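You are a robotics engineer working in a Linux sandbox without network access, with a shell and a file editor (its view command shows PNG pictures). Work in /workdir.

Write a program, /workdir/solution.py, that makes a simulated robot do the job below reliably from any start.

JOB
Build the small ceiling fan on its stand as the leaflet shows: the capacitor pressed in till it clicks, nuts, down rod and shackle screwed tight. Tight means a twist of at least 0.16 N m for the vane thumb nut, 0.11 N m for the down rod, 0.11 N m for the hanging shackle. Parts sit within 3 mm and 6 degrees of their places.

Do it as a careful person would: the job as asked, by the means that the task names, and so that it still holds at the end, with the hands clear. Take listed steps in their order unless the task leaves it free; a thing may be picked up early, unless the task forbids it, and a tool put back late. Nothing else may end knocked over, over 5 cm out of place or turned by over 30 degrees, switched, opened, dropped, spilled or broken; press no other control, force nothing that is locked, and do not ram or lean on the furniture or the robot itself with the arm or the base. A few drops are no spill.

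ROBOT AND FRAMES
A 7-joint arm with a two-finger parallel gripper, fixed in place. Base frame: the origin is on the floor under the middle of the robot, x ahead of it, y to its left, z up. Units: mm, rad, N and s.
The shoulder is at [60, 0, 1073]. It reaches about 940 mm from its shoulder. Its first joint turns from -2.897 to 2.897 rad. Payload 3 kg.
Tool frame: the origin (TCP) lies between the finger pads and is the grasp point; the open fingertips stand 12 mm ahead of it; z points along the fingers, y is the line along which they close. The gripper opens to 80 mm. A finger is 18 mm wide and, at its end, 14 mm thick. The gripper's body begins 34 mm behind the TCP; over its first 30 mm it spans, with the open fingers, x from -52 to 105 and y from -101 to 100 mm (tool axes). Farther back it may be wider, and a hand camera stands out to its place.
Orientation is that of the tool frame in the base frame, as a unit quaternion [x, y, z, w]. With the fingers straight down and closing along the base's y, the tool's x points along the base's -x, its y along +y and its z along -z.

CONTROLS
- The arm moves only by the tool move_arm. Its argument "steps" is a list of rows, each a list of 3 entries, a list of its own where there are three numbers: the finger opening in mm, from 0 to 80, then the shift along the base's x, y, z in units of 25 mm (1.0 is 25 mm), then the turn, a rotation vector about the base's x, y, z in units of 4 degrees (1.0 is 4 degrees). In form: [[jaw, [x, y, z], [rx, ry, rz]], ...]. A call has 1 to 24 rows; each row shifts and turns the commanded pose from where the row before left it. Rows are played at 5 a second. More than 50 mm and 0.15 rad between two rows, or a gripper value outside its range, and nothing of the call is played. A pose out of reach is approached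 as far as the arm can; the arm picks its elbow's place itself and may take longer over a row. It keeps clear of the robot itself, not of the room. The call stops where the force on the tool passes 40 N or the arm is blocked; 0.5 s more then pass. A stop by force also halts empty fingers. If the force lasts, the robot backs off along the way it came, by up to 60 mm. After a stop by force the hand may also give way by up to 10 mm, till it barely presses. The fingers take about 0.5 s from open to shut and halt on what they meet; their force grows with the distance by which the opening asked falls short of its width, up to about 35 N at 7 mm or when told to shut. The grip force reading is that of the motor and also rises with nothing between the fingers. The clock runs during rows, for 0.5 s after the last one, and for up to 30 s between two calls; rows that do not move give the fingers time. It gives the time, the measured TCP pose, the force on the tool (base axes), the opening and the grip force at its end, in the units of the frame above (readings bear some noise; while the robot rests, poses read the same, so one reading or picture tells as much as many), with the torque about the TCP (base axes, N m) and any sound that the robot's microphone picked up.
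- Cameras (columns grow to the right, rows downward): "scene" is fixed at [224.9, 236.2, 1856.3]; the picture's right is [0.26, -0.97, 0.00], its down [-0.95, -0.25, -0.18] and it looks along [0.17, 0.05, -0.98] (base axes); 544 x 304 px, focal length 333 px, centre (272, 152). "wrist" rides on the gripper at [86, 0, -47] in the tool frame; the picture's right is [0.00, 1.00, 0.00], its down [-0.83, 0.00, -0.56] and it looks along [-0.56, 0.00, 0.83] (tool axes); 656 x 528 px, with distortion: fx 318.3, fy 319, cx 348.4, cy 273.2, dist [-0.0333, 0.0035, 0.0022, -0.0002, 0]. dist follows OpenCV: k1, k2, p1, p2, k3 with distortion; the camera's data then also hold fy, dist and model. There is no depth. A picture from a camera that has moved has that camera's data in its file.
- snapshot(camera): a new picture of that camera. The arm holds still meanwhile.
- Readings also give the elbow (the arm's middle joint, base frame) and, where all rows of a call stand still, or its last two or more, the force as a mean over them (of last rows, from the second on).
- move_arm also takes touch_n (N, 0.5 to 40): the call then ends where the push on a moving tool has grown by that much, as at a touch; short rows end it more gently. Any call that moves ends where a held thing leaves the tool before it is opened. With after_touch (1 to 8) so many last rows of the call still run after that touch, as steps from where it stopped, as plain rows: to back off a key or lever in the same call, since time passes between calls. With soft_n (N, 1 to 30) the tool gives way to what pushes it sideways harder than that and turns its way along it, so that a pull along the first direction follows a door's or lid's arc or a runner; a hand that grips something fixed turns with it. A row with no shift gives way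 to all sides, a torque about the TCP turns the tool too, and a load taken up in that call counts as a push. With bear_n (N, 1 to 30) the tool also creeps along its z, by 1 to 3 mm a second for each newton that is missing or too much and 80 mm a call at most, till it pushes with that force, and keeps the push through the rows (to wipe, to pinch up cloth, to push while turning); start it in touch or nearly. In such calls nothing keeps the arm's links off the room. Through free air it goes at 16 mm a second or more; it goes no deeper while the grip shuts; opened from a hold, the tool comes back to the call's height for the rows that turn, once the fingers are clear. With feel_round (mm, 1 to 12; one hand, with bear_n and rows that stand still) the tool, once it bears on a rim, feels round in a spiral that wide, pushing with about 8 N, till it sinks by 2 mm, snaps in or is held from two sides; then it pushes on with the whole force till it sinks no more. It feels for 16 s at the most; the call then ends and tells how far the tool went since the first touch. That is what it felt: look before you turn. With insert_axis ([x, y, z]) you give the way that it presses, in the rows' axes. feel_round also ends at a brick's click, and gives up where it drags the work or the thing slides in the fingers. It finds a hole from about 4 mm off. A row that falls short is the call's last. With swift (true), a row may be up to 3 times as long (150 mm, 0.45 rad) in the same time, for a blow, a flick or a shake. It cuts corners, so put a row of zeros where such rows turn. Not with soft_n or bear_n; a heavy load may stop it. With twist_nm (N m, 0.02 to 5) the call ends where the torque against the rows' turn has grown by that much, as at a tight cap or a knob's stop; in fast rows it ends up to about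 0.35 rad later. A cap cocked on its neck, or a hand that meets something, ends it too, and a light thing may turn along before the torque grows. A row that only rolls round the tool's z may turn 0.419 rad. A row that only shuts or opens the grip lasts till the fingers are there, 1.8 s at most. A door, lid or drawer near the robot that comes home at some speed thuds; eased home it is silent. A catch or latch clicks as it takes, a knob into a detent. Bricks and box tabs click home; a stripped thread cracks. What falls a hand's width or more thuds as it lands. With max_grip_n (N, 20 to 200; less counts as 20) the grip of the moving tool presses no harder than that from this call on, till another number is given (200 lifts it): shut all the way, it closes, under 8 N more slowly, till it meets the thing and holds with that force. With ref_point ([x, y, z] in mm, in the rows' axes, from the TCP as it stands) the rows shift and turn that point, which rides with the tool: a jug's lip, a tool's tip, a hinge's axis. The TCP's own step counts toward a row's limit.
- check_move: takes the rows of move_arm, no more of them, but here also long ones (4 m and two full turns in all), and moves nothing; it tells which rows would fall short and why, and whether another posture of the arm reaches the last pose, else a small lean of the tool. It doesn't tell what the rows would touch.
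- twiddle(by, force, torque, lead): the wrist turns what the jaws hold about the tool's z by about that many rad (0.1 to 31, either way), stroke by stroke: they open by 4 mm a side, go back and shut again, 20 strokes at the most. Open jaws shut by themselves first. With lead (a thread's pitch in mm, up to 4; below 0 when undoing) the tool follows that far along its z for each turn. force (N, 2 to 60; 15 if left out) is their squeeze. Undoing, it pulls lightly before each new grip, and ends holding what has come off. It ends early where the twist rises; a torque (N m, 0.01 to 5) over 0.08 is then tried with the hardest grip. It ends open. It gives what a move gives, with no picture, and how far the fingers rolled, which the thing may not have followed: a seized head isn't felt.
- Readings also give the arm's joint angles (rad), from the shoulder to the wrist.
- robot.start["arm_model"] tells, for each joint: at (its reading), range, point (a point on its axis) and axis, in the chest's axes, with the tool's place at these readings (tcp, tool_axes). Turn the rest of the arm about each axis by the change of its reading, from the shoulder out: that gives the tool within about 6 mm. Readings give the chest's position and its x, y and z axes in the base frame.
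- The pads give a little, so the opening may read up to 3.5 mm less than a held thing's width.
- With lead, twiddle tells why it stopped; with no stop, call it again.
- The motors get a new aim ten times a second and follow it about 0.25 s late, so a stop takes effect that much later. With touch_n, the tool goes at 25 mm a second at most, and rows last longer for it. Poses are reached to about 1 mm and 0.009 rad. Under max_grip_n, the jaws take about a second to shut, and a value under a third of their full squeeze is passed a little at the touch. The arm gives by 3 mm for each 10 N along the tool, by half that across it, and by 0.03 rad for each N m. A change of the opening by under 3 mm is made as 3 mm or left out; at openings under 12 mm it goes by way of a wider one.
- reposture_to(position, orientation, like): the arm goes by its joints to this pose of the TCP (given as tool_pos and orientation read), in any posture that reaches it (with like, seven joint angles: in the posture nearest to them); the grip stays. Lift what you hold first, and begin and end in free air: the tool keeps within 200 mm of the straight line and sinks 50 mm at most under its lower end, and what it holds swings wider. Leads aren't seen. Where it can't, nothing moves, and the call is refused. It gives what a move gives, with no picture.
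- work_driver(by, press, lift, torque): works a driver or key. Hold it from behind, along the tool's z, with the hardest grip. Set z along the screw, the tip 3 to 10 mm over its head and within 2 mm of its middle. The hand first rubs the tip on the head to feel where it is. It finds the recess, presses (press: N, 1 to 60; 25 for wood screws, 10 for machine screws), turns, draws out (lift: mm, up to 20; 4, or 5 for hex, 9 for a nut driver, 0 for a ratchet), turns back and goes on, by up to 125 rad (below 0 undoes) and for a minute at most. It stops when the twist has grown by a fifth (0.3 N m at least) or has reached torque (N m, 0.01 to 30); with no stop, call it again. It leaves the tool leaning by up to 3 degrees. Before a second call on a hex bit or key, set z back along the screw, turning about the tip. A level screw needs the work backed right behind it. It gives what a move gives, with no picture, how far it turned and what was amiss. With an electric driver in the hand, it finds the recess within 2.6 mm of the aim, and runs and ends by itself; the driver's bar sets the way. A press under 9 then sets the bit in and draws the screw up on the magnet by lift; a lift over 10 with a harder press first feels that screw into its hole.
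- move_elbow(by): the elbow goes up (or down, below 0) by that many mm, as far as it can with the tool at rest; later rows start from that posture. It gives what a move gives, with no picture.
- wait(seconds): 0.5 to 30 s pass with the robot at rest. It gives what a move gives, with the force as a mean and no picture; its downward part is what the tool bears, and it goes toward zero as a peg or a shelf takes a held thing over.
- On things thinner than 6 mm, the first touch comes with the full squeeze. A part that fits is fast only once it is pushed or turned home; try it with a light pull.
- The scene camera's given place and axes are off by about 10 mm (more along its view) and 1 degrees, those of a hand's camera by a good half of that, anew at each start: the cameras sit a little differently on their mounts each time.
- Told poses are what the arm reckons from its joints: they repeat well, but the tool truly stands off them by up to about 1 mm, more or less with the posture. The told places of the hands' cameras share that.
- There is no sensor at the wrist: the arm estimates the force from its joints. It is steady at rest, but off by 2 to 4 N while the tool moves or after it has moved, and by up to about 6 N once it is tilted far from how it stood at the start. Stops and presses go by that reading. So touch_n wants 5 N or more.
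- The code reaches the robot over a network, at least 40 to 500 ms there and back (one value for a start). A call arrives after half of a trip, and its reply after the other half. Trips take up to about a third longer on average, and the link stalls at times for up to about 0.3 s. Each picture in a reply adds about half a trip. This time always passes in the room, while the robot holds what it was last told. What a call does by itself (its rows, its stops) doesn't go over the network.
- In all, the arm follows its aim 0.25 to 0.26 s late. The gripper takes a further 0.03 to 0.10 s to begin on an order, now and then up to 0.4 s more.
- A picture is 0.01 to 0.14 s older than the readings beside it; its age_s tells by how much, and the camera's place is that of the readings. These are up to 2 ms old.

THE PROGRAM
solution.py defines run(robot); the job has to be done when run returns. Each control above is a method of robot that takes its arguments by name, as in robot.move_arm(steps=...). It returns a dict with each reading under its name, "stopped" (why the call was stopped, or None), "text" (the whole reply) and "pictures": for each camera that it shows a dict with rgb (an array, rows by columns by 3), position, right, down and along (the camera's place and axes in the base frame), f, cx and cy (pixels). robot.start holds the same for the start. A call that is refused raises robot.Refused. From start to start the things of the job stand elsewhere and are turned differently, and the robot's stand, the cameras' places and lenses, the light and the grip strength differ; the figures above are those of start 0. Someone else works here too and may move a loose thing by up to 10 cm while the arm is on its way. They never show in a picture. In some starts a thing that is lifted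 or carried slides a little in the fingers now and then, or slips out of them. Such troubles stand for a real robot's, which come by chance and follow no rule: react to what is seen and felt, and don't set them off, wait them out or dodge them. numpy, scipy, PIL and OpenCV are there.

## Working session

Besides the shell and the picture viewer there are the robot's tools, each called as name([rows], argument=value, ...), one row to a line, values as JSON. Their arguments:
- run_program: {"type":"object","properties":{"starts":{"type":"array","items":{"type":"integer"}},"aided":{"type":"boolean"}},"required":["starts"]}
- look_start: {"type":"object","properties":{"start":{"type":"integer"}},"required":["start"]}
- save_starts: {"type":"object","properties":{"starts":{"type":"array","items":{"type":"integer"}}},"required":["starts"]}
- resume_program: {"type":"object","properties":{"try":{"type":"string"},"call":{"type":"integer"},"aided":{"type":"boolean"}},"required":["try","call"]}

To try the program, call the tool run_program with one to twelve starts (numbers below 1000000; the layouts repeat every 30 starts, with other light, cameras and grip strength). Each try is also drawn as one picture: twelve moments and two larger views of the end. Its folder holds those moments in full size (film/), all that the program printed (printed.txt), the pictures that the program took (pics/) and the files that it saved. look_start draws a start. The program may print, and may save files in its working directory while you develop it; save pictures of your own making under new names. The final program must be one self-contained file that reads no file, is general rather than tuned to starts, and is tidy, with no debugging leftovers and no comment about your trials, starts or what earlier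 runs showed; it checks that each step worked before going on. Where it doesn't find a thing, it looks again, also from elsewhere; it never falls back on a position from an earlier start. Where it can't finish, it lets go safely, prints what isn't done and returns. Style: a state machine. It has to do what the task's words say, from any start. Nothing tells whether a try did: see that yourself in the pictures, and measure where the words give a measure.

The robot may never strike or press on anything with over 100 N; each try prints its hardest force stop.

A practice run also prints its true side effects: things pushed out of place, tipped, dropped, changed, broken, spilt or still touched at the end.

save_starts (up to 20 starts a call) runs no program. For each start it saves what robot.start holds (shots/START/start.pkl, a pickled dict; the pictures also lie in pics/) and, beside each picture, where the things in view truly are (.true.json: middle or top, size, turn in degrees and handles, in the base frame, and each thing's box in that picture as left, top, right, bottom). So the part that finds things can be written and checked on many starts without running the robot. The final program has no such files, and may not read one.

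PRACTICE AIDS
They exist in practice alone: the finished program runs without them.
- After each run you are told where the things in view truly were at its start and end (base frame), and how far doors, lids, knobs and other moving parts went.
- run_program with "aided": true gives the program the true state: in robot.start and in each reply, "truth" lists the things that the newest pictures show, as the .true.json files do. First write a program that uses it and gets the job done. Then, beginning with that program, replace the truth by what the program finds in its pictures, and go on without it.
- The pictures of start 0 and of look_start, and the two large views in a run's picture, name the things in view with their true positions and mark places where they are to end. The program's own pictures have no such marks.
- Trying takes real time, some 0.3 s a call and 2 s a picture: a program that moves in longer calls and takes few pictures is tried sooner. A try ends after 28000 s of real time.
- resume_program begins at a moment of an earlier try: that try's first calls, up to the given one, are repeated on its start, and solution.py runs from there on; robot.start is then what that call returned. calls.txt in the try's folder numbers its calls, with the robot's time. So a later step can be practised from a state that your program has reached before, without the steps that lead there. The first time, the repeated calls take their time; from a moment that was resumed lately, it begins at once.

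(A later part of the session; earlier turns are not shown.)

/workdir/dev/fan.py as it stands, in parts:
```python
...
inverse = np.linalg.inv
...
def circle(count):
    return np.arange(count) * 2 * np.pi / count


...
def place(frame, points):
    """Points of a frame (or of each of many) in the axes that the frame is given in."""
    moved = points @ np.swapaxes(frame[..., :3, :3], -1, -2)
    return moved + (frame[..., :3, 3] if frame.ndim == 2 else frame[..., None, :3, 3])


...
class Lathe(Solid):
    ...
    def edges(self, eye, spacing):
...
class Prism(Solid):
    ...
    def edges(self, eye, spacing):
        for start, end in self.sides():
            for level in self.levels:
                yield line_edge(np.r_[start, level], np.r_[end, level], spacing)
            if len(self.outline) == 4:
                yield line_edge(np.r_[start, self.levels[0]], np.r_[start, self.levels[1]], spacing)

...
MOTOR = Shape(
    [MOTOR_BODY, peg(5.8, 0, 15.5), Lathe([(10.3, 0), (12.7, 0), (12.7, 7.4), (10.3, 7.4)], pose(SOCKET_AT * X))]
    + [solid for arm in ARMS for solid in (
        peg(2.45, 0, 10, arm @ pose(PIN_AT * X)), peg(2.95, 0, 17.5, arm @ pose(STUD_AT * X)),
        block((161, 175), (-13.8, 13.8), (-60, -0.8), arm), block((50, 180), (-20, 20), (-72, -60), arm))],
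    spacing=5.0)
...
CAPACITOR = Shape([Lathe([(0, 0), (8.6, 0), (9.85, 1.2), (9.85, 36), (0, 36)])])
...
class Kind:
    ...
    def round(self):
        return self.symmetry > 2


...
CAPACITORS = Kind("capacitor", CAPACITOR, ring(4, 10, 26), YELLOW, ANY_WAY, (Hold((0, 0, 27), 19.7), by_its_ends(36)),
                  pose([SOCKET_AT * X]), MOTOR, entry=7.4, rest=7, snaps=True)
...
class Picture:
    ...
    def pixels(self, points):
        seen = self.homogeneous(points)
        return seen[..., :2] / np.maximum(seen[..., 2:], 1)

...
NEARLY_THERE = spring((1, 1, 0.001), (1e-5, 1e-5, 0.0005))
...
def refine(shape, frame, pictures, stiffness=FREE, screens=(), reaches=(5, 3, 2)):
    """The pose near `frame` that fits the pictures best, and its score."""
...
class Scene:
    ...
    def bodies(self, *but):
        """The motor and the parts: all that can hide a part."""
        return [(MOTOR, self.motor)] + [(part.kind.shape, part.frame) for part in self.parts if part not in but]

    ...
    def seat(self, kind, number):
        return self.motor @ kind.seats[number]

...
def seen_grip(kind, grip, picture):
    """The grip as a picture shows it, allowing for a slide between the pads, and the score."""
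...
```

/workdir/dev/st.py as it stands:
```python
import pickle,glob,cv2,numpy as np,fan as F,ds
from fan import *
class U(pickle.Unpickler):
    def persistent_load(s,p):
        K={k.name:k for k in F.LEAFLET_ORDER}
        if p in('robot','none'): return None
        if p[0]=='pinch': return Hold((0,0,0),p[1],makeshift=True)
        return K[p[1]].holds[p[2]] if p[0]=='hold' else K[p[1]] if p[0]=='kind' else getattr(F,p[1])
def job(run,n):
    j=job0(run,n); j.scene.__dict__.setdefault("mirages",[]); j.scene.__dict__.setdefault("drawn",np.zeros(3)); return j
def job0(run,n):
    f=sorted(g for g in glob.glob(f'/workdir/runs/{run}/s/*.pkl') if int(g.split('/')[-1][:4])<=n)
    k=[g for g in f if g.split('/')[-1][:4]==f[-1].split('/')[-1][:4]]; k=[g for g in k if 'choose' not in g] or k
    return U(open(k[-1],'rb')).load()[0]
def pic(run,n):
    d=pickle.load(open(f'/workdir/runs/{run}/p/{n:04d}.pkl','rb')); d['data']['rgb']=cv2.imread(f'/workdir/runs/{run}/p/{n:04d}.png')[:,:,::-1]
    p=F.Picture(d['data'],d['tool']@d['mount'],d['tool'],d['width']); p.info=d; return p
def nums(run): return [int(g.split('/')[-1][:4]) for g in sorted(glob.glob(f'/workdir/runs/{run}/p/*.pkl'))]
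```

```bash
cd /workdir; awk '/FIT shackle/{f=1} f' runs/031_start74/log.txt | cut -c1-250 | head -50; echo; sed -n 1,40p runs/031_start65/log.txt | cut -c1-200
```

```text
652 t=2097 cpu=143 FIT shackle [698. 378. 757.] t76
    grip: part moved in hand [-0.36 -0.22 -0.5 ] [-0.3 -0.9  0. ] score 0.76
    seen fit [0. 0. 0.] [-0.  0.  0.] score 0.00
    seen fit [0.3  0.12 0.  ] [ 0. -0.  0.] score 0.69
    .660 move {'touch_n': 6} p [ 402.9  623.3 1016.1] F [-1.1  2.3  1.5] T-0.51 w 29.6 j3 -0.05 j7 -1.08 stopped in row 7: touch
    .661 move {'bear_n': 8, 'feel_round': 4, 'insert_axis': [0, 0, -1]} p [ 401.6  624.2 1009.2] F [-0.1  1.5  0.5] T-0.40 w 29.6 j3 -0.05 j7 -1.07 the tool went since the first touch: [-1.5, 0.7, -6.7] | stopped in row 3: it sank and bears again, or
663 t=2119 cpu=143 TIGHTEN shackle [408. 621. 998.] t0
    .665 move {'touch_n': 8} p [ 408.3  621.1 1016.7] F [-0.9  2.7  1.9] T-0.04 w 38.6 j3 0.23 j7 -1.51 
    .670 twid {'by': 31, 'lead': 1.5, 'force': 15.0, 'torque': 0.22999999999999998} p [ 409.1  619.5 1012.3] F [0.  0.3 1.2] T-0.15 w 45.8 j3 -0.00 j7 1.93 fingers rolled: 19.199 | strokes: 7
    .672 twid {'by': 31, 'lead': 1.5, 'force': 15.0, 'torque': 0.22999999999999998} p [ 408.9  620.  1007.9] F [0.2 1.  2. ] T0.05 w 21.4 j3 0.33 j7 0.11 fingers rolled: 5.253 | strokes: 3 | stopped: the grip shut on nothing
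674 t=2239 cpu=144 CHECK shackle [408. 621. 998.] t0
    seen check [0.06 0.16 0.  ] [-0.  0. -0.] score 0.74
    on fan [-0.37  0.4   0.38] tilt 0.5
!! the shackle is not home
679 t=2249 cpu=145 TIGHTEN shackle [410. 620. 992.] t1
    .681 move {'touch_n': 8} p [ 410.1  620.  1011.8] F [0.1 0.9 2.4] T-0.11 w 38.2 j3 0.54 j7 -1.41 
    .686 twid {'by': 31, 'lead': 1.5, 'force': 15.0, 'torque': 0.20500000000000002} p [ 409.9  619.3 1011.8] F [-1.5  1.3  1.9] T-0.05 w 45.8 j3 0.55 j7 -1.41 fingers rolled: 0.017 | strokes: 2 | stopped: TIGHT
687 t=2272 cpu=145 CHECK shackle [410. 620. 992.] t1
    seen check [-0.07 -0.1   0.  ] [-0.  0.  0.] score 0.75
    on fan [-0.51  0.44  0.05] tilt 0.5
693 t=2287 cpu=146 REVIEW 
700 t=2304 cpu=147 LEAVE 
END setbacks 3 calls 701 cpu 147 MB 334 done 12

0 t=0 cpu=1 FIND_FAN 
24 t=63 cpu=11 SURVEY 
    .28 elbow
50 t=176 cpu=47 DRAW_STAND 
    .51 move  p [609.2 513.2 848.4] F [-1.  -3.1  1. ] T0.07 w 21.6 j3 0.24 j7 0.07 
    .52 move {'touch_n': 8} p [608.9 513.6 828.2] F [-1.5 -1.5 -0.4] T-0.09 w 21.6 j3 0.23 j7 0.07 
    .53 move  p [609.3 513.2 828.4] F [ 0.  -3.8 -0.2] T-0.04 w 11.5 j3 0.23 j7 0.07 
    .54 move  p [579.9 501.1 827.6] F [-1.  -0.2  0.6] T-0.02 w 0.0 j3 0.26 j7 0.12 stopped in row 11: the held thing left the tool
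    .55 move  p [580.2 501.2 827.8] F [-0.8 -0.8  0.9] T0.00 w 22.1 j3 0.26 j7 0.12 
    .56 move  p [579.9 501.  857.3] F [-0.3 -2.6 -0.6] T-0.08 w 22.1 j3 0.27 j7 0.11 
    .57 move  p [ 540.9  462.2 1061.4] F [ 0.1 -0.7  0.1] T-0.12 w 22.1 j3 0.32 j7 0.09 
    .59 move  p [ 541.1  540.1 1061.1] F [-0.2 -2.4  0.7] T0.02 w 22.1 j3 0.11 j7 1.68 
    .61 move  p [ 558.1  527.1 1063.5] F [ 0.2 -2.3  0.6] T0.01 w 22.1 j3 0.41 j7 -0.50 
    .62 move  p [ 568.9  512.5 1065.2] F [ 0.8 -0.9  1.4] T-0.10 w 22.1 j3 0.70 j7 -2.52 
    .63 move  p [ 568.9  512.5 1065.2] F [ 0.9 -0.9  1.3] T-0.10 w 22.1 j3 0.70 j7 -2.52 
    .65 move  p [ 609.5  450.6 1061.2] F [-0.6 -2.8 -1.6] T-0.11 w 22.1 j3 0.56 j7 -1.70 
!! the stand did not come along
66 t=218 cpu=56 DRAW_STAND 
    .67 move  p [597.9 510.1 847.5] F [-1.2 -2.3  0.5] T-0.03 w 22.1 j3 0.19 j7 0.06 
    .68 move {'touch_n': 8} p [598.2 509.9 828.4] F [-1.7 -0.9  0.5] T0.07 w 22.1 j3 0.19 j7 0.06 
    .69 move  p [598.1 510.  828.5] F [-1.5 -0.8 -0.4] T0.00 w 11.3 j3 0.19 j7 0.07 
    .70 move  p [579.2 499.3 828.3] F [-2.6 -2.7  1.5] T-0.02 w 0.0 j3 0.19 j7 0.08 stopped in row 8: the held thing left the tool
    .71 move  p [579.3 499.2 828.3] F [-1.9 -2.1  1.6] T-0.03 w 22.1 j3 0.19 j7 0.08 
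    .72 move  p [579.2 499.2 857.5] F [-1.1 -4.   1.1] T-0.16 w 22.1 j3 0.20 j7 0.08 
    .73 move  p [ 540.3  460.1 1061.7] F [-1.4 -2.3 -1.4] T-0.06 w 22.1 j3 0.24 j7 0.07 
    .75 move  p [ 539.7  538.2 1059.9] F [ 0.1 -1.4  1. ] T-0.21 w 22.1 j3 0.05 j7 1.66 
    .77 move  p [ 558.3  524.9 1062.1] F [-1.7 -1.5  0.7] T-0.03 w 22.1 j3 0.36 j7 -0.54 
    .78 move  p [ 568.7  512.3 1064.2] F [-1.5 -2.7  1.2] T0.04 w 22.1 j3 0.65 j7 -2.54 
    .80 move  p [ 609.2  448.8 1060.1] F [ 0.8 -1.3 -1.3] T-0.14 w 22.1 j3 0.51 j7 -1.71 
81 t=266 cpu=61 INSPECT vane [362. 588. 766.] t0
88 t=288 cpu=64 TAKE vane [362. 588. 766.] t0 H0 lean 0/0 cost 3.5 seat 2 let 0
    seen take [0.2  0.02 0.  ] [ 0. -0.  0.] score 0.81
    .91 move {'touch_n': 8} p [322.8 550.6 774.6] F [-2.2 -0.7  0.5] T0.04 w 31.1 j3 0.20 j7 0.53 
97 t=307 cpu=64 FIT vane [362. 588. 766.] t0
    grip: part moved in hand [-0.19 -0.27 -0.19] [ 0.   0.2 -0.3] score 0.60
    seen fit [-0.33 -0.39 -0.  ] [-0.   0.   0.1] score 0.57
    .105 move {'touch_n': 6} p [687.7 480.2 826.3] F [-2.7 -2.9 -1.5] T0.00 w 21.2 j3 -0.01 j7 0.94 stopped in row 18: touch
107 t=326 cpu=65 CHECK vane [740. 465. 817.] t0
    seen check [ 0.06 -0.15  0.  ] [0.  0.  0.1] score 0.68
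    on fan [ 0.27 -0.27 -0.14] tilt 0.6
```

```bash
cd /workdir; grep -h "bear_n': 28" runs/03[01]_*/log.txt runs/02[2-6]_*/log.txt | cut -c1-330; echo; grep -H -A0 "touch_n': 24" runs/031_*/log.txt runs/02[2-6]_*/log.txt | cut -c1-190
```

```text
    .360 move {'bear_n': 28, 'feel_round': 4, 'insert_axis': [0, 0, -1]} p [425.2 639.9 844.8] F [-1.3  0.9  3.1] T-0.10 w 18.9 j3 0.11 j7 -0.72 the tool went since the first touch: [-2.8, 2.9, -5.4] | stopped in row 3: it sank and bears again, or is held from two sides
    .413 move {'bear_n': 28, 'feel_round': 4, 'insert_axis': [0, 0, -1]} p [432.7 627.4 841.3] F [-0.7  1.   4.3] T-0.08 w 18.7 j3 0.09 j7 -1.74 the tool went since the first touch: [-0.7, -1.3, -8.6] | stopped in row 3: it sank and bears again, or is held from two sides
    .334 move {'bear_n': 28, 'feel_round': 4, 'insert_axis': [0, 0, -1]} p [502.9 353.8 847.3] F [-1.6  3.1  6.6] T0.65 w 18.7 j3 0.27 j7 -0.59 the tool went since the first touch: [-2.0, 1.3, -3.9]
    .429 move {'bear_n': 28, 'feel_round': 4, 'insert_axis': [0, 0, -1]} p [511.2 345.3 843.1] F [-1.3 -1.3  1.1] T0.27 w 19.0 j3 0.48 j7 -0.66 the tool went since the first touch: [-0.5, -0.3, -7.2] | stopped in row 3: it sank and bears again, or is held from two sides

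runs/031_start60/log.txt:    .362 move {'touch_n': 24} p [497.6 465.1 844.8] F [1.9 0.4 3.2] T0.44 w 18.5 j3 0.21 j7 -2.65 heard: snap | stopped in row 21: touch
--
runs/031_start65/log.txt:    .445 move {'touch_n': 24} p [612.1 518.5 848.5] F [-3.9 -1.9 14.7] T0.20 w 18.9 j3 -0.00 j7 -1.77 heard: snap
--
runs/031_start69/log.txt:    .369 move {'touch_n': 24} p [576.3 553.2 842.9] F [-2.8 -3.6 11. ] T0.08 w 18.8 j3 0.12 j7 -0.68 heard: snap
--
runs/031_start74/log.txt:    .359 move {'touch_n': 24} p [428.3 637.2 850.4] F [-0.2  2.   2.9] T-0.14 w 18.9 j3 0.11 j7 -0.73 stopped in row 20: touch
--
runs/031_start74/log.txt:    .412 move {'touch_n': 24} p [433.7 628.5 850.2] F [-3.2 -5.7 23.8] T-0.03 w 18.9 j3 0.10 j7 -1.83 
--
runs/031_start74/log.txt:    .492 move {'touch_n': 24} p [425.5 639.9 843. ] F [-6.5 -0.7 17.5] T-0.16 w 18.9 j3 0.42 j7 -0.62 heard: snap
--
runs/031_start77/log.txt:    .333 move {'touch_n': 24} p [504.8 352.3 851. ] F [-6.  -0.4  1.1] T0.85 w 18.7 j3 0.27 j7 -0.60 stopped in row 17: touch
--
runs/031_start77/log.txt:    .428 move {'touch_n': 24} p [511.8 345.8 850.2] F [-3.6 -1.3  2.6] T0.33 w 19.0 j3 0.50 j7 -0.68 stopped in row 16: touch
--
runs/031_start77/log.txt:    .480 move {'touch_n': 24} p [519.  343.8 849.3] F [-0.6  1.1  1.3] T0.20 w 18.7 j3 0.30 j7 -2.61 heard: snap | stopped in row 21: touch
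--
runs/031_start88/log.txt:    .311 move {'touch_n': 24} p [638.6 516.1 848.1] F [-6.9 -5.  18.6] T-0.03 w 18.6 j3 0.15 j7 -1.60 heard: snap
--
runs/022_start30/log.txt:    .339 move {'touch_n': 24} p [494.9 455.6 849.4] F [-4.3 -1.2 18.7] T0.07 w 18.6 j3 0.31 j7 -1.91 heard: snap
--
runs/022_start31/log.txt:    .302 move {'touch_n': 24} p [490.1 461.9 845.2] F [-0.5  0.   2.9] T0.06 w 18.8 j3 0.69 j7 -2.51 heard: snap | stopped in row 21: touch
--
runs/022_start32/log.txt:    .378 move {'touch_n': 24} p [532.1 441.5 842.8] F [-2.2 -3.4 18.5] T0.02 w 18.7 j3 0.30 j7 -0.65 heard: snap
--
runs/022_start51/log.txt:    .513 move {'touch_n': 24} p [626.5 530.8 843.7] F [-4.4 -3.3 10.6] T0.21 w 19.2 j3 -0.22 j7 -0.78 heard: snap
--
runs/022_start53/log.txt:    .342 move {'touch_n': 24} p [406.6 430.1 844.7] F [2.4 0.1 4. ] T-0.03 w 19.0 j3 0.47 j7 -2.94 heard: snap | stopped in row 20: touch
--
runs/023_start33/log.txt:    .314 move {'touch_n': 24} p [ 692.9 -122.4  842.7] F [-5.7 -1.3 16.5] T0.20 w 18.7 j3 0.09 j7 -0.82 heard: snap
--
runs/023_start34/log.txt:    .359 move {'touch_n': 24} p [583.2 485.5 843. ] F [-2.1 -1.7 16.4] T-0.01 w 18.9 j3 0.09 j7 -0.79 heard: snap
--
runs/023_start35/log.txt:    .371 move {'touch_n': 24} p [605.4 529.2 843.2] F [-1.7 -0.4 15.1] T-0.08 w 19.1 j3 0.02 j7 -0.27 heard: snap
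--
runs/023_start37/log.txt:    .345 move {'touch_n': 24} p [550.4 518.  843. ] F [-0.2 -1.9 18. ] T0.19 w 18.9 j3 0.14 j7 -0.66 heard: snap
--
runs/024_start40/log.txt:    .604 move {'touch_n': 24} p [512.  415.7 845.2] F [-1.4 -0.1  0.5] T-0.10 w 19.0 j3 0.53 j7 -2.83 heard: snap | stopped in row 20: touch
--
runs/024_start52/log.txt:    .308 move {'touch_n': 24} p [647.1 483.3 843.7] F [-6.7 -7.  14.9] T0.11 w 18.9 j3 -0.20 j7 -0.21 heard: snap
--
runs/024_start56/log.txt:    .589 move {'touch_n': 24} p [608.1 520.4 843.8] F [-0.9 -1.4 17.8] T0.20 w 18.8 j3 0.11 j7 -0.76 heard: snap
--
runs/024_start63/log.txt:    .439 move {'touch_n': 24} p [ 692.4 -122.2  843.1] F [-2.7  1.9 18.7] T0.07 w 19.0 j3 0.18 j7 -0.76 heard: snap
--
runs/024_start66/log.txt:    .371 move {'touch_n': 24} p [597.7 504.5 844.2] F [-2.3 -3.2 14.3] T0.13 w 19.0 j3 0.00 j7 -0.78 heard: snap
--
runs/025_start41/log.txt:    .351 move {'touch_n': 24} p [610.1 525.2 843.3] F [-4.9 -4.6 13. ] T-0.08 w 19.2 j3 -0.04 j7 -0.29 heard: snap
--
runs/025_start42/log.txt:    .569 move {'touch_n': 24} p [526.6 428.7 843.4] F [-3.6 -3.8 18. ] T0.08 w 19.0 j3 0.49 j7 -0.48 heard: snap
--
runs/025_start43/log.txt:    .326 move {'touch_n': 24} p [631.8 463.5 843.8] F [-2.2 -1.  12.8] T0.05 w 19.1 j3 0.29 j7 -0.75 heard: snap
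--
runs/025_start44/log.txt:    .414 move {'touch_n': 24} p [413.8 652.2 842.6] F [ 0.4 -0.4 11.8] T-0.01 w 19.0 j3 0.01 j7 -0.80 heard: snap
--
runs/025_start59/log.txt:    .282 move {'touch_n': 24} p [540.7 377.  845.9] F [-2.8 -1.2 20.5] T0.14 w 18.8 j3 0.49 j7 -2.69 heard: snap
--
runs/025_start68/log.txt:    .433 move {'touch_n': 24} p [644.7 401.  843.2] F [-3.8 -1.6 11.8] T0.01 w 19.0 j3 -0.04 j7 -0.73 heard: snap
--
runs/026_start49/log.txt:    .568 move {'touch_n': 24} p [608.8 429.8 848. ] F [-7.6 -1.8 21.8] T-0.14 w 18.5 j3 0.35 j7 -2.06 heard: snap
```

```bash
cd /workdir; cat src/50_arm.py; cat src/35_kinds.py
```

```text
# ----------------------------------------------------------------------------- the arm

def pointing_down(yaw, lean=np.zeros(3)):
    """Tool axes with the camera on the side opposite to `yaw`, then leant by a rotation vector."""
    return turn(lean) @ about(Z, yaw) @ np.diag([-1.0, 1.0, -1.0])


def yaw_and_lean(tool):
    lean = swing(-Z, tool[..., :3, 2])
    return bearing(-(turn(-lean) @ tool[..., :3, :3])[..., 0]), lean


class Kinematics:
    """Foretells the arm's posture for many tool poses at once."""

    def __init__(self, start):
        model, chest = start["arm_model"], np.array(start["chest position"])
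        self.rest, self.range = np.array(model["at"]), np.array(model["range"])
        self.points, self.axes = np.array(model["point"]) + chest, unit(model["axis"])
        self.tool = pose(model["tcp"] + chest, turn(turn_vector(np.array(model["tool_axes"]).T)))
        self.shoulder = self.points[1]
        points, _, tool = self.forward(np.zeros((1, 7)))
        self.upper_arm, self.forearm, self.hand = np.diff([*points[0, [1, 3, 5]], tool[0, :3, 3]], axis=0)
        self.reach = length(self.upper_arm) + length(self.forearm)

    def forward(self, joints):
        """The joints' points and axes and the tool's pose."""
        frame, points, axes = pose(np.zeros((len(joints), 3))), [], []
        for point, axis, change in zip(self.points, self.axes, (joints - self.rest).T):
            points.append(frame[:, :3, :3] @ point + frame[:, :3, 3])
            axes.append(frame[:, :3, :3] @ axis)
            rotation = about(axis, change)
            frame = frame @ pose(point - rotation @ point, rotation)
        return np.stack(points, 1), np.stack(axes, 1), frame @ self.tool

    def wrist(self, tools, last_joint):
        """Where the wrist is, seen from the shoulder."""
        hand = self.hand[0] * heading(-last_joint) + self.hand[2] * Z
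        return tools[:, :3, 3] - (tools[:, :3, :3] @ hand[..., None])[..., 0] - self.shoulder

    def postures(self, tools):
        """Joint angles for each tool pose, with the elbow on top, and whether they reach it.

        The wrist's place sets the arm's joints and these the hand's; a few rounds make the two agree.
        """
        upper, fore = length(self.upper_arm), length(self.forearm)
        upper_kink, fore_kink = (np.arctan2(link[0], link[2]) for link in (self.upper_arm, self.forearm))
        wrist = tools[:, :3, 3] - self.hand[2] * tools[:, :3, 2] - self.shoulder
        for _ in range(10):
            bend = np.arccos(np.clip((length(wrist) ** 2 - upper ** 2 - fore ** 2) / (2 * upper * fore), -1, 1))
            lift = np.arccos(unit(wrist)[:, 2]) - np.arctan2(fore * np.sin(bend), upper + fore * np.cos(bend))
            facing, pitch = bearing(wrist), (lift + bend - fore_kink)[:, None]
            along = heading(facing) * np.sin(pitch) + Z * np.cos(pitch)
            across = heading(facing + np.pi / 2)
            rest = np.stack([np.cross(across, along), across, along], 1) @ tools[:, :3, :3]
            last = wrap(np.arctan2(rest[:, 2, 1], -rest[:, 2, 0]), self.range[6].mean())
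            before, wrist = wrist, self.wrist(tools, last)
        joints = np.c_[facing, lift - upper_kink, 0 * bend, bend + upper_kink - fore_kink,
                       bearing(rest[:, :, 2]), np.arccos(np.clip(rest[:, 2, 2], -1, 1)), last]
        allowed = np.clip(joints, *self.range.T)
        return allowed, (allowed == joints).all(1) & (length(wrist - before) < 1) & (bend > 0)

    def drawn_in(self, tools):
        """The poses, each drawn toward the shoulder as far as it takes to bring it in reach."""
        wrist = self.wrist(tools, self.postures(tools)[0][:, 6])
        farthest = np.sqrt(np.maximum((self.reach - 6) ** 2 - wrist[:, 2] ** 2, 0))
        return pose(heading(bearing(wrist)) * np.minimum(farthest - length(wrist[:, :2]), 0)[:, None]) @ tools

    def at_ease(self, joints, wrist, angle, distance):
        """Whether the postures keep that far from the joints' stops, a straight wrist and a stretched arm."""
        room = np.minimum(joints - self.range[:, 0], self.range[:, 1] - joints).min(1)
        room = np.minimum(room, joints[:, 5] - 0.1)
        return (room > angle) & (length(wrist - self.shoulder) < self.reach - distance)

    def links(self, joints):
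        """The middles of the balls that wrap the wrist and the forearm, and the wrist's own middle."""
        points, axes, tool = self.forward(joints)
        elbow, wrist, across = points[:, 3], points[:, 5], axes[:, 5]
        flange = tool[:, :3, 3] - 210 * tool[:, :3, 2]
        forearm = [wrist + (elbow - wrist) * share + across * side for share in (0, 0.25, 0.5) for side in (-60, 60)]
        return np.stack([flange, wrist, *forearm], 1), wrist


class Trouble(Exception):
    """A step did not work."""


class Slipped(Trouble):
    """The held part has left the fingers."""


class Arm:
    """The robot's controls in terms of poses. `load` are the points of a held part in the tool's frame."""

    STILL = [[0, 0, 0], [0, 0, 0]]

    def __init__(self, robot):
        self.robot, self.kinematics = robot, Kinematics(robot.start)
        self.opening, self.mount = 80.0, CAMERA_MOUNT
        self.load, self.least_width = None, 0.0
        self.read(robot.start)
        self.camera_offset = self.told_tool(robot.start["pictures"]["wrist"])[:3, 3] - self.position

    @staticmethod
    def told_tool(picture):
        return told_camera(picture) @ inverse(CAMERA_MOUNT)

    def read(self, reply):
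        self.position = np.array(reply["tool_pos"], float)
        self.tool = pose(self.position, Rotation.from_quat(reply["orientation"]).as_matrix())
        self.joints, self.elbow, self.width = np.array(reply["joint angles"]), reply["elbow"], reply["width"]
        self.stopped, self.text = reply["stopped"], reply["text"]
        if self.load is not None and self.width < self.least_width:
            self.load = None
            raise Slipped("the part has slipped out of the fingers")

    def heard(self, sound):
        return any("heard" in line and sound in line for line in self.text.splitlines())

    def rows(self, start, poses):
        rows = []
        for goal in poses:
            shift, rotation = (goal - start)[:3, 3], turn_vector(goal[:3, :3] @ start[:3, :3].T)
            rows.append([float(self.opening), (shift / 25).tolist(), (rotation / (4 * DEG)).tolist()])
            start = goal
        return rows

    def play(self, rows, **options):
        self.read(self.robot.move_arm(steps=rows, **options))

    def follow(self, poses, stride=45.0, **options):
        """Go through the poses by straight lines. Tells whether the arm went on to the end."""
        path = [self.tool]
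        for goal in poses:
            start = path[-1]
            shift, rotation = (goal - start)[:3, 3], turn_vector(goal[:3, :3] @ start[:3, :3].T)
            count = int(max(length(shift) / stride, length(rotation) / 0.135)) + 1
            shares = np.arange(1, count + 1)[:, None] / count
            path.extend(pose(start[:3, 3] + shares * shift, turn(shares * rotation) @ start[:3, :3]))
        for first in range(1, len(path), 24):
            self.play(self.rows(self.tool if first == 1 else path[first - 1], path[first:first + 24]), **options)
            if self.stopped:
                return False
        return True

    def settle(self, goal):
        """Go to a pose nearby, and take up what is left of the way."""
        for _ in range(4):
            if not self.follow([goal], 20.0):
                raise Trouble(self.stopped)
            error = inverse(self.tool) @ goal
            if length(error[:3, 3]) < 0.3 and length(turn_vector(error[:3, :3])) < 0.003:
                return

    def travel(self, goal, heights):
        """Go to a pose over all that is in the way, and come to rest there.

        The elbow is kept up. An empty hand whose wrist has bent over backward on the way starts anew.
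        """
        for again in (False, True):
            if again:
                self.unwind()
            self.raise_elbow()
            arrived = self.follow([*route(self, goal, heights), goal, goal], 45.0 if self.load is None else 30.0)
            if not arrived or self.load is not None or self.joints[5] > 0:
                break
        if not arrived or length(self.position - goal[:3, 3]) > 8:
            raise Trouble(self.stopped or "a pose is out of reach")
        self.raise_elbow()

    def raise_elbow(self):
        highest = self.kinematics.forward(self.kinematics.postures(self.tool[None])[0])[0][0, 3, 2]
        if self.elbow[2] < highest - 14:
            self.read(self.robot.move_elbow(by=300))

    def unwind(self, height=TABLE + 450):
        """If a joint is near its stop, take an easy posture high over the table."""
        kinematics = self.kinematics
        if not kinematics.at_ease(self.joints[None], kinematics.shoulder, 0.1, 0)[0]:
            facing = bearing(self.position - kinematics.shoulder)
            self.follow([raised(self.tool, max(height - self.position[2], 0))])
            tool = pose(kinematics.shoulder * (1, 1, 0) + 480 * heading(facing) + height * Z, pointing_down(facing))
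            self.read(self.robot.reposture_to(
                position=tool[:3, 3].tolist(), orientation=Rotation.from_matrix(tool[:3, :3]).as_quat().tolist(),
                like=kinematics.postures(tool[None])[0][0].tolist()))

    def sink(self, depth, touch, stride=1.5):
        """Go straight down until the tool is touched with that force. Tells whether it was."""
        return not self.follow([raised(self.tool, -depth)], stride, touch_n=touch)

    def feel_round(self, force):
        """Feel round for the hole, pushing straight down."""
        self.play([[float(self.opening), *self.STILL]] * 3, bear_n=force, feel_round=4, insert_axis=[0, 0, -1])

    def grip(self, opening):
        self.opening, self.load = opening, None
        self.play([[float(opening), *self.STILL]] * 2)

    def twiddle(self, thread, torque):
        """Screw on what is between the fingers by some turns. Tells whether it has come tight.

        It ends open and in an easy posture; a wrist near its stop goes back by half a turn.
        """
        opening = self.opening
        self.read(self.robot.twiddle(by=31, lead=thread.pitch, force=thread.squeeze, torque=torque))
        tight, self.opening = "rose to the torque" in self.text, self.width
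        if self.width < opening - 3:
            self.grip(opening + 3)
        low, high = self.kinematics.range[6]
        if not low + 0.4 < self.joints[6] < high - 0.4:
            back = np.sign((low + high) / 2 - self.joints[6]) * np.array([0.5, 1]) * np.pi
            self.follow(self.tool @ pose(axes=about(Z, back)))
        self.raise_elbow()
        return tight

    def picture(self):
        data = self.robot.snapshot(camera="wrist")["pictures"]["wrist"]
        tool = pose(-self.camera_offset) @ self.told_tool(data)
        return Picture(data, tool @ self.mount, tool, self.width)


# ------------------------------------------------------------------- the kinds of parts

@dataclasses.dataclass(frozen=True, eq=False)
class Hold:
    """A place where the pads take a part, in the part's frame.

    They close along y, turned about z by one of the `spins` and about x by one of the `rolls`. The
    fingers point down the part's z, or lean from that by an angle within `leans`. A hold on a `wall`
    has one finger inside the part. A `makeshift` hold only serves to move the part elsewhere.
    """

    centre: tuple
    width: float
    spins: tuple = (0,)
    leans: tuple = (-180, 176)
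    rolls: tuple = (0,)
    wall: bool = False
    makeshift: bool = False

    @property
    def opening(self):
        return self.width + 9


@dataclasses.dataclass(frozen=True)
class Thread:
    """A thread's pitch, the twist in N m that makes it tight, and the TCP's height and squeeze for turning it."""

    pitch: float
    tight: float
    height: float
    squeeze: float = 15.0


@dataclasses.dataclass(frozen=True, eq=False)
class Kind:
    """A kind of part: how it looks and may lie, where it is held, and how it is fitted.

    The colour at its `core` points lies within `tints`. It is the same after a turn about z by a
    `symmetry`th of a circle. `seats` are its places in the motor's frame. It meets the top of its
    `carrier` at `entry` over its seat and goes freely down to `rest`. It is held `peek` to one side
    to let the camera see the carrier.
    """

    name: str
    shape: Shape
    core: np.ndarray
    tints: tuple
    attitudes: np.ndarray
    holds: tuple
    seats: np.ndarray
    carrier: Shape
    entry: float
    rest: float = 0.0
    thread: Thread = None
    peek: float = 0.0
    snaps: bool = False
    slides: bool = False
    reversible: bool = False
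    symmetry: int = 24
    least_score: float = 0.55

    @property
    def round(self):
        return self.symmetry > 2


def ring(radius, *heights):
    return np.vstack([radius * heading(circle(10)) + height * Z for height in heights])


def by_its_ends(height, leans=(0, 0)):
    return Hold((0, 0, height / 2), height, leans=leans, rolls=(90,), makeshift=True)


def on_axis(height):
    return pose([height * Z])


WOOD = ((0.05, 0.12, -9), (2, 9, 9))
RED_BROWN = ((0.2, 0.1, -9), (2, 9, 9))
BROWN = ((0.4, 0.6, -9), (2, 9, 9))
YELLOW = ((-0.1, 1.3, -9), (0.5, 9, 9))
BLACK = ((-9, -9, -9), (9, 9, -2.1))
WHITE = ((-0.09, -0.15, -0.9), (0.09, 0.15, 9))
GREY = ((-0.12, -0.15, -1.8), (0.15, 0.45, 9))
STEEL = ((-0.35, -0.3, -9), (0.3, 0.8, 9))

FLAT = about(Z, circle(120))
SLANTED = np.concatenate([FLAT[::2] @ about(Y, pitch * DEG) @ about(X, roll)
                          for pitch in (-16, 0, 16) for roll in (0, np.pi)])
ANY_WAY = stood(np.vstack([sphere(170), heading(circle(24))]))
UP_OR_FLAT = stood(np.vstack([Z, heading(circle(120))]))
ANY_WAY_AND_SPIN = (ANY_WAY[:, None] @ about(Z, circle(6) / 2)).reshape(-1, 3, 3)

VANES = Kind("vane", VANE, grid(np.arange(150.0, 240, 15), [-16.0, 16.0], [8.5]), RED_BROWN, FLAT,
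             (Hold((97.5, 0, 6.2), 22, (0, 180), (-44, 44)), Hold((66, 0, 8), 22, (0, 180), (-44, 44)),
              *(Hold((x, 0, 7), 22, (0, 180), (-32, 32), (-22, -11, 11, 22), makeshift=True) for x in (97.5, 66)),
              *(Hold((x, 0, 1), 22, (0, 180), (-48, 48), (165, 180, 195), makeshift=True) for x in (66, 82, 97.5)),
              *(Hold((x, 0, 8), 41.2 + x / 16, (0, 180), (-44, 44), makeshift=True) for x in (140, 185, 230))),
             ARMS, MOTOR, entry=17.5, peek=22, symmetry=1, least_score=0.6)
NUTS = Kind("thumb nut", NUT, ring(8, 9, 13), STEEL, ANY_WAY, (Hold((0, 0, 9), 24.6), by_its_ends(14)),
            ARMS @ pose((STUD_AT, 0, 6)), MOTOR, entry=11.5, rest=6, thread=Thread(1.0, 0.16, 19), least_score=0.58)
CAPACITORS = Kind("capacitor", CAPACITOR, ring(4, 10, 26), YELLOW, ANY_WAY, (Hold((0, 0, 27), 19.7), by_its_ends(36)),
                  pose([SOCKET_AT * X]), MOTOR, entry=7.4, rest=7, snaps=True)
RODS = Kind("down rod", ROD, ring(3, 30, 75, 120), GREY, UP_OR_FLAT,
            (Hold((0, 0, 141), 17.6), *(Hold((0, 0, z), 17.6, leans=(44, 136), makeshift=True) for z in (80, 30))),
            on_axis(0), MOTOR, entry=15.5, rest=10, thread=Thread(1.5, 0.11, 147, squeeze=30), least_score=0.5)
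MOTOR_CANOPIES = Kind("motor canopy", MOTOR_CANOPY, ring(28, 25, 42), WHITE, ANY_WAY,
                      (Hold((0, 0, 63), 32), Hold((0, 41.8, 4), 3.7, (0, 180), (140, 220), wall=True)),
                      on_axis(0), ROD, entry=117, slides=True)
SLEEVES = Kind("sleeve", SLEEVE, ring(11, 10, 22), YELLOW, ANY_WAY, (Hold((0, 0, 24), 28), by_its_ends(30)),
               on_axis(68), ROD, entry=101, slides=True, reversible=True)
CEILING_CANOPIES = Kind("ceiling canopy", CEILING_CANOPY, ring(25, 25, 38), BROWN, ANY_WAY,
                        (Hold((0, 36.6, 43), 4.1, (0, 180), (-40, 40), wall=True),
                         Hold((0, 0, 4), 30, leans=(120, 240))),
                        on_axis(98), ROD, entry=71, slides=True)
SHACKLES = Kind("shackle", SHACKLE, grid([-9.0, 9], [-6.0, 0, 6], [30.0, 36, 42]), BLACK, ANY_WAY_AND_SPIN,
                (Hold((0, 0, 37), 29.6), Hold((0, 0, 21), 25, spins=(90,)), by_its_ends(50, (0, 176))),
                on_axis(155), ROD, entry=14, rest=8, thread=Thread(1.5, 0.11, 44), symmetry=2, least_score=0.5)
LEAFLET_ORDER = (VANES, NUTS, CAPACITORS, RODS, MOTOR_CANOPIES, SLEEVES, CEILING_CANOPIES, SHACKLES)
EASIEST_SEEN_FIRST = (VANES, MOTOR_CANOPIES, CEILING_CANOPIES, RODS, SLEEVES, CAPACITORS, SHACKLES, NUTS)
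```

```bash
cd /workdir; ls runs/031_start74/ ; ls runs/031_start74/p | awk -F. '$1>336 && $1<372 && $2=="png"' | tr '\n' ' '; echo; ls runs/031_start77/p | awk -F. '$1>307 && $1<348 && $2=="png"' | tr '\n' ' '; echo; sed -n 352,362p runs/031_start74/calls.txt | cut -c1-400; cat mont.py
```

```text
calls.txt
film
film.png
log.txt
p
pics
printed.txt
s
solution.py
start.pkl
0339.png 0341.png 0343.png 0345.png 0354.png 0367.png 0369.png 
0311.png 0313.png 0316.png 0318.png 0328.png 0343.png 0345.png 
352 1317.0 s move_arm
353 1319.5 s move_arm
354 1319.7 s snapshot
355 1320.9 s move_arm
356 1321.8 s move_arm
357 1322.6 s move_arm
358 1323.5 s move_arm
359 1328.1 s move_arm
360 1333.4 s move_arm
361 1334.8 s move_arm
362 1341.1 s move_arm
import cv2,numpy as np,sys
out=sys.argv[1]; cols=int(sys.argv[2]); ims=[]
for f in sys.argv[3:]:
    im=cv2.imread(f); cv2.putText(im,f.split('/')[-1][:-4],(5,18),0,0.6,(0,255,255),2); ims.append(im)
h=max(i.shape[0] for i in ims); w=max(i.shape[1] for i in ims)
ims=[cv2.copyMakeBorder(i,0,h-i.shape[0],0,w-i.shape[1],0) for i in ims]
while len(ims)%cols: ims.append(np.zeros_like(ims[0]))
cv2.imwrite(out,np.vstack([np.hstack(ims[i:i+cols]) for i in range(0,len(ims),cols)]))
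```

```bash
cd /workdir; python mont.py view/m.png 3 runs/031_start74/p/{0343,0345,0354}.png runs/031_start77/p/{0316,0318,0328}.png
```

```text
(no output)
```

View /workdir/view/m.png

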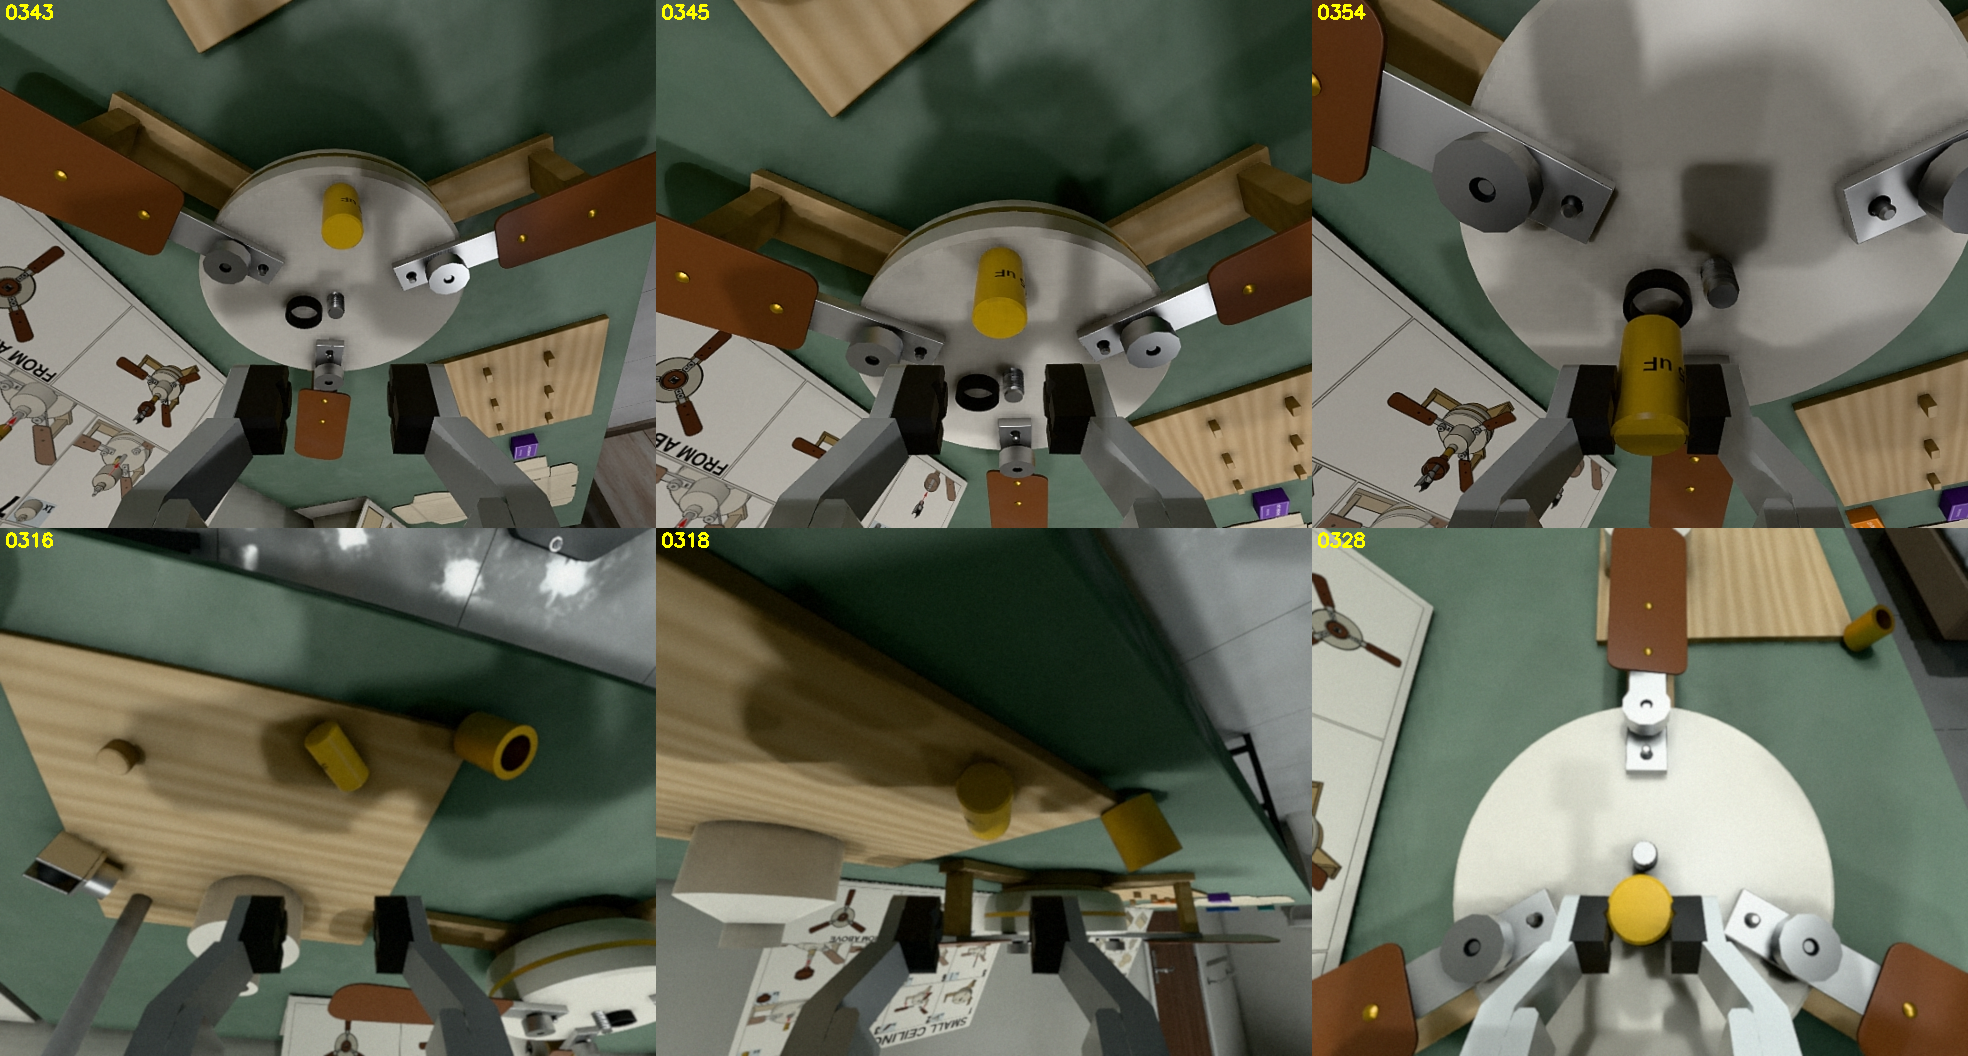

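```bash
cd /workdir/dev; cat > t72.py <<'E'
from st import *
np.set_printoptions(precision=2,suppress=True,linewidth=200)
ims=[]
for run,n0 in (('031_start74',352),('031_start74',404),('031_start74',485),('031_start77',325),('031_start77',421),('031_start77',471)):
    j=job(run,n0); n=[k for k in nums(run) if k>n0][0]; p=pic(run,n); m=j.move; s=j.scene
    g,sc=seen_grip(CAPACITORS,m.grip,p)
    fr=p.tool@inverse(g); fr0=p.tool@inverse(m.grip)
    mot,ms=refine(MOTOR,s.motor,[p],NEARLY_THERE,[*s.bodies(m.part)[1:],(CAPACITOR,fr)])
    print(run,n,'grip t',inverse(m.grip)[:3,3],'->',inverse(g)[:3,3],'axis',inverse(g)[:3,2],'sc %.2f'%sc,'seat',s.seat(CAPACITORS,0)[:3,3],'mot',(mot-s.motor)[:3,3], 'bottom',fr[:3,3],fr0[:3,3])
    K=4; im=cv2.resize(p.rgb[:,:,::-1].astype(np.uint8),None,fx=K,fy=K,interpolation=cv2.INTER_CUBIC)
    for sh,f,c in ((CAPACITOR,fr,(0,0,255)),(CAPACITOR,fr0,(255,0,0)),(MOTOR,mot,(0,255,0))):
        pts=place(f,sh.edges(place(inverse(f),p.eye))[0]); 
        for q in p.pixels(pts): cv2.circle(im,tuple(((q+0.5)*K-0.5).round().astype(int)),1,c,-1)
    im=im[240*K:480*K,260*K:420*K].copy(); cv2.putText(im,f'{run[4:]} {n}',(5,25),0,0.9,(255,255,0),2); ims.append(im)
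cv2.imwrite('/workdir/view/m.png',np.vstack([np.hstack(ims[:3]),np.hstack(ims[3:])]))
E
OMP_NUM_THREADS=1 python t72.py
```

```text
031_start74 354 grip t [-0.89  0.   32.3 ] -> [-2.57  0.04 30.86] axis [ 0.02  0.   -1.  ] sc 0.79 seat [427.61 637.74 812.  ] mot [ 0.09 -0.09  0.  ] bottom [429.22 638.66 831.82] [429.74 637.07 830.38]
031_start74 407 grip t [10.61  0.   32.89] -> [10.72 -0.41 33.26] axis [-0.59  0.   -0.81] sc 0.82 seat [427.61 637.74 812.  ] mot [-0.08 -0.4  -0.  ] bottom [429.84 637.47 828.53] [429.56 637.15 828.9 ]
031_start74 487 grip t [ 0.31  0.   31.76] -> [-0.51 -0.08 31.06] axis [ 0.01  0.   -1.  ] sc 0.77 seat [427.61 637.74 812.  ] mot [-0.06 -0.09  0.  ] bottom [429.31 637.48 830.34] [429.46 636.67 829.64]
031_start77 328 grip t [-22.79   0.    26.89] -> [-22.72   0.21  26.99] axis [ 0.83  0.   -0.56] sc 0.65 seat [511.62 344.42 812.  ] mot [ 0.12 -0.08  0.  ] bottom [510.85 344.01 828.83] [510.92 344.24 828.82]
031_start77 423 grip t [-5.71  0.   32.72] -> [-6.04 -0.15 32.26] axis [ 0.21 -0.   -0.98] sc 0.58 seat [511.62 344.42 812.  ] mot [0.05 0.13 0.  ] bottom [511.78 345.32 829.46] [511.72 344.88 829.08]
031_start77 475 grip t [15.93  0.   32.9 ] -> [16.81  0.15 34.75] axis [-0.58  0.   -0.81] sc 0.69 seat [511.62 344.42 812.  ] mot [ 0.02 -0.55  0.  ] bottom [511.31 344.92 828.05] [511.71 345.06 830.06]
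```

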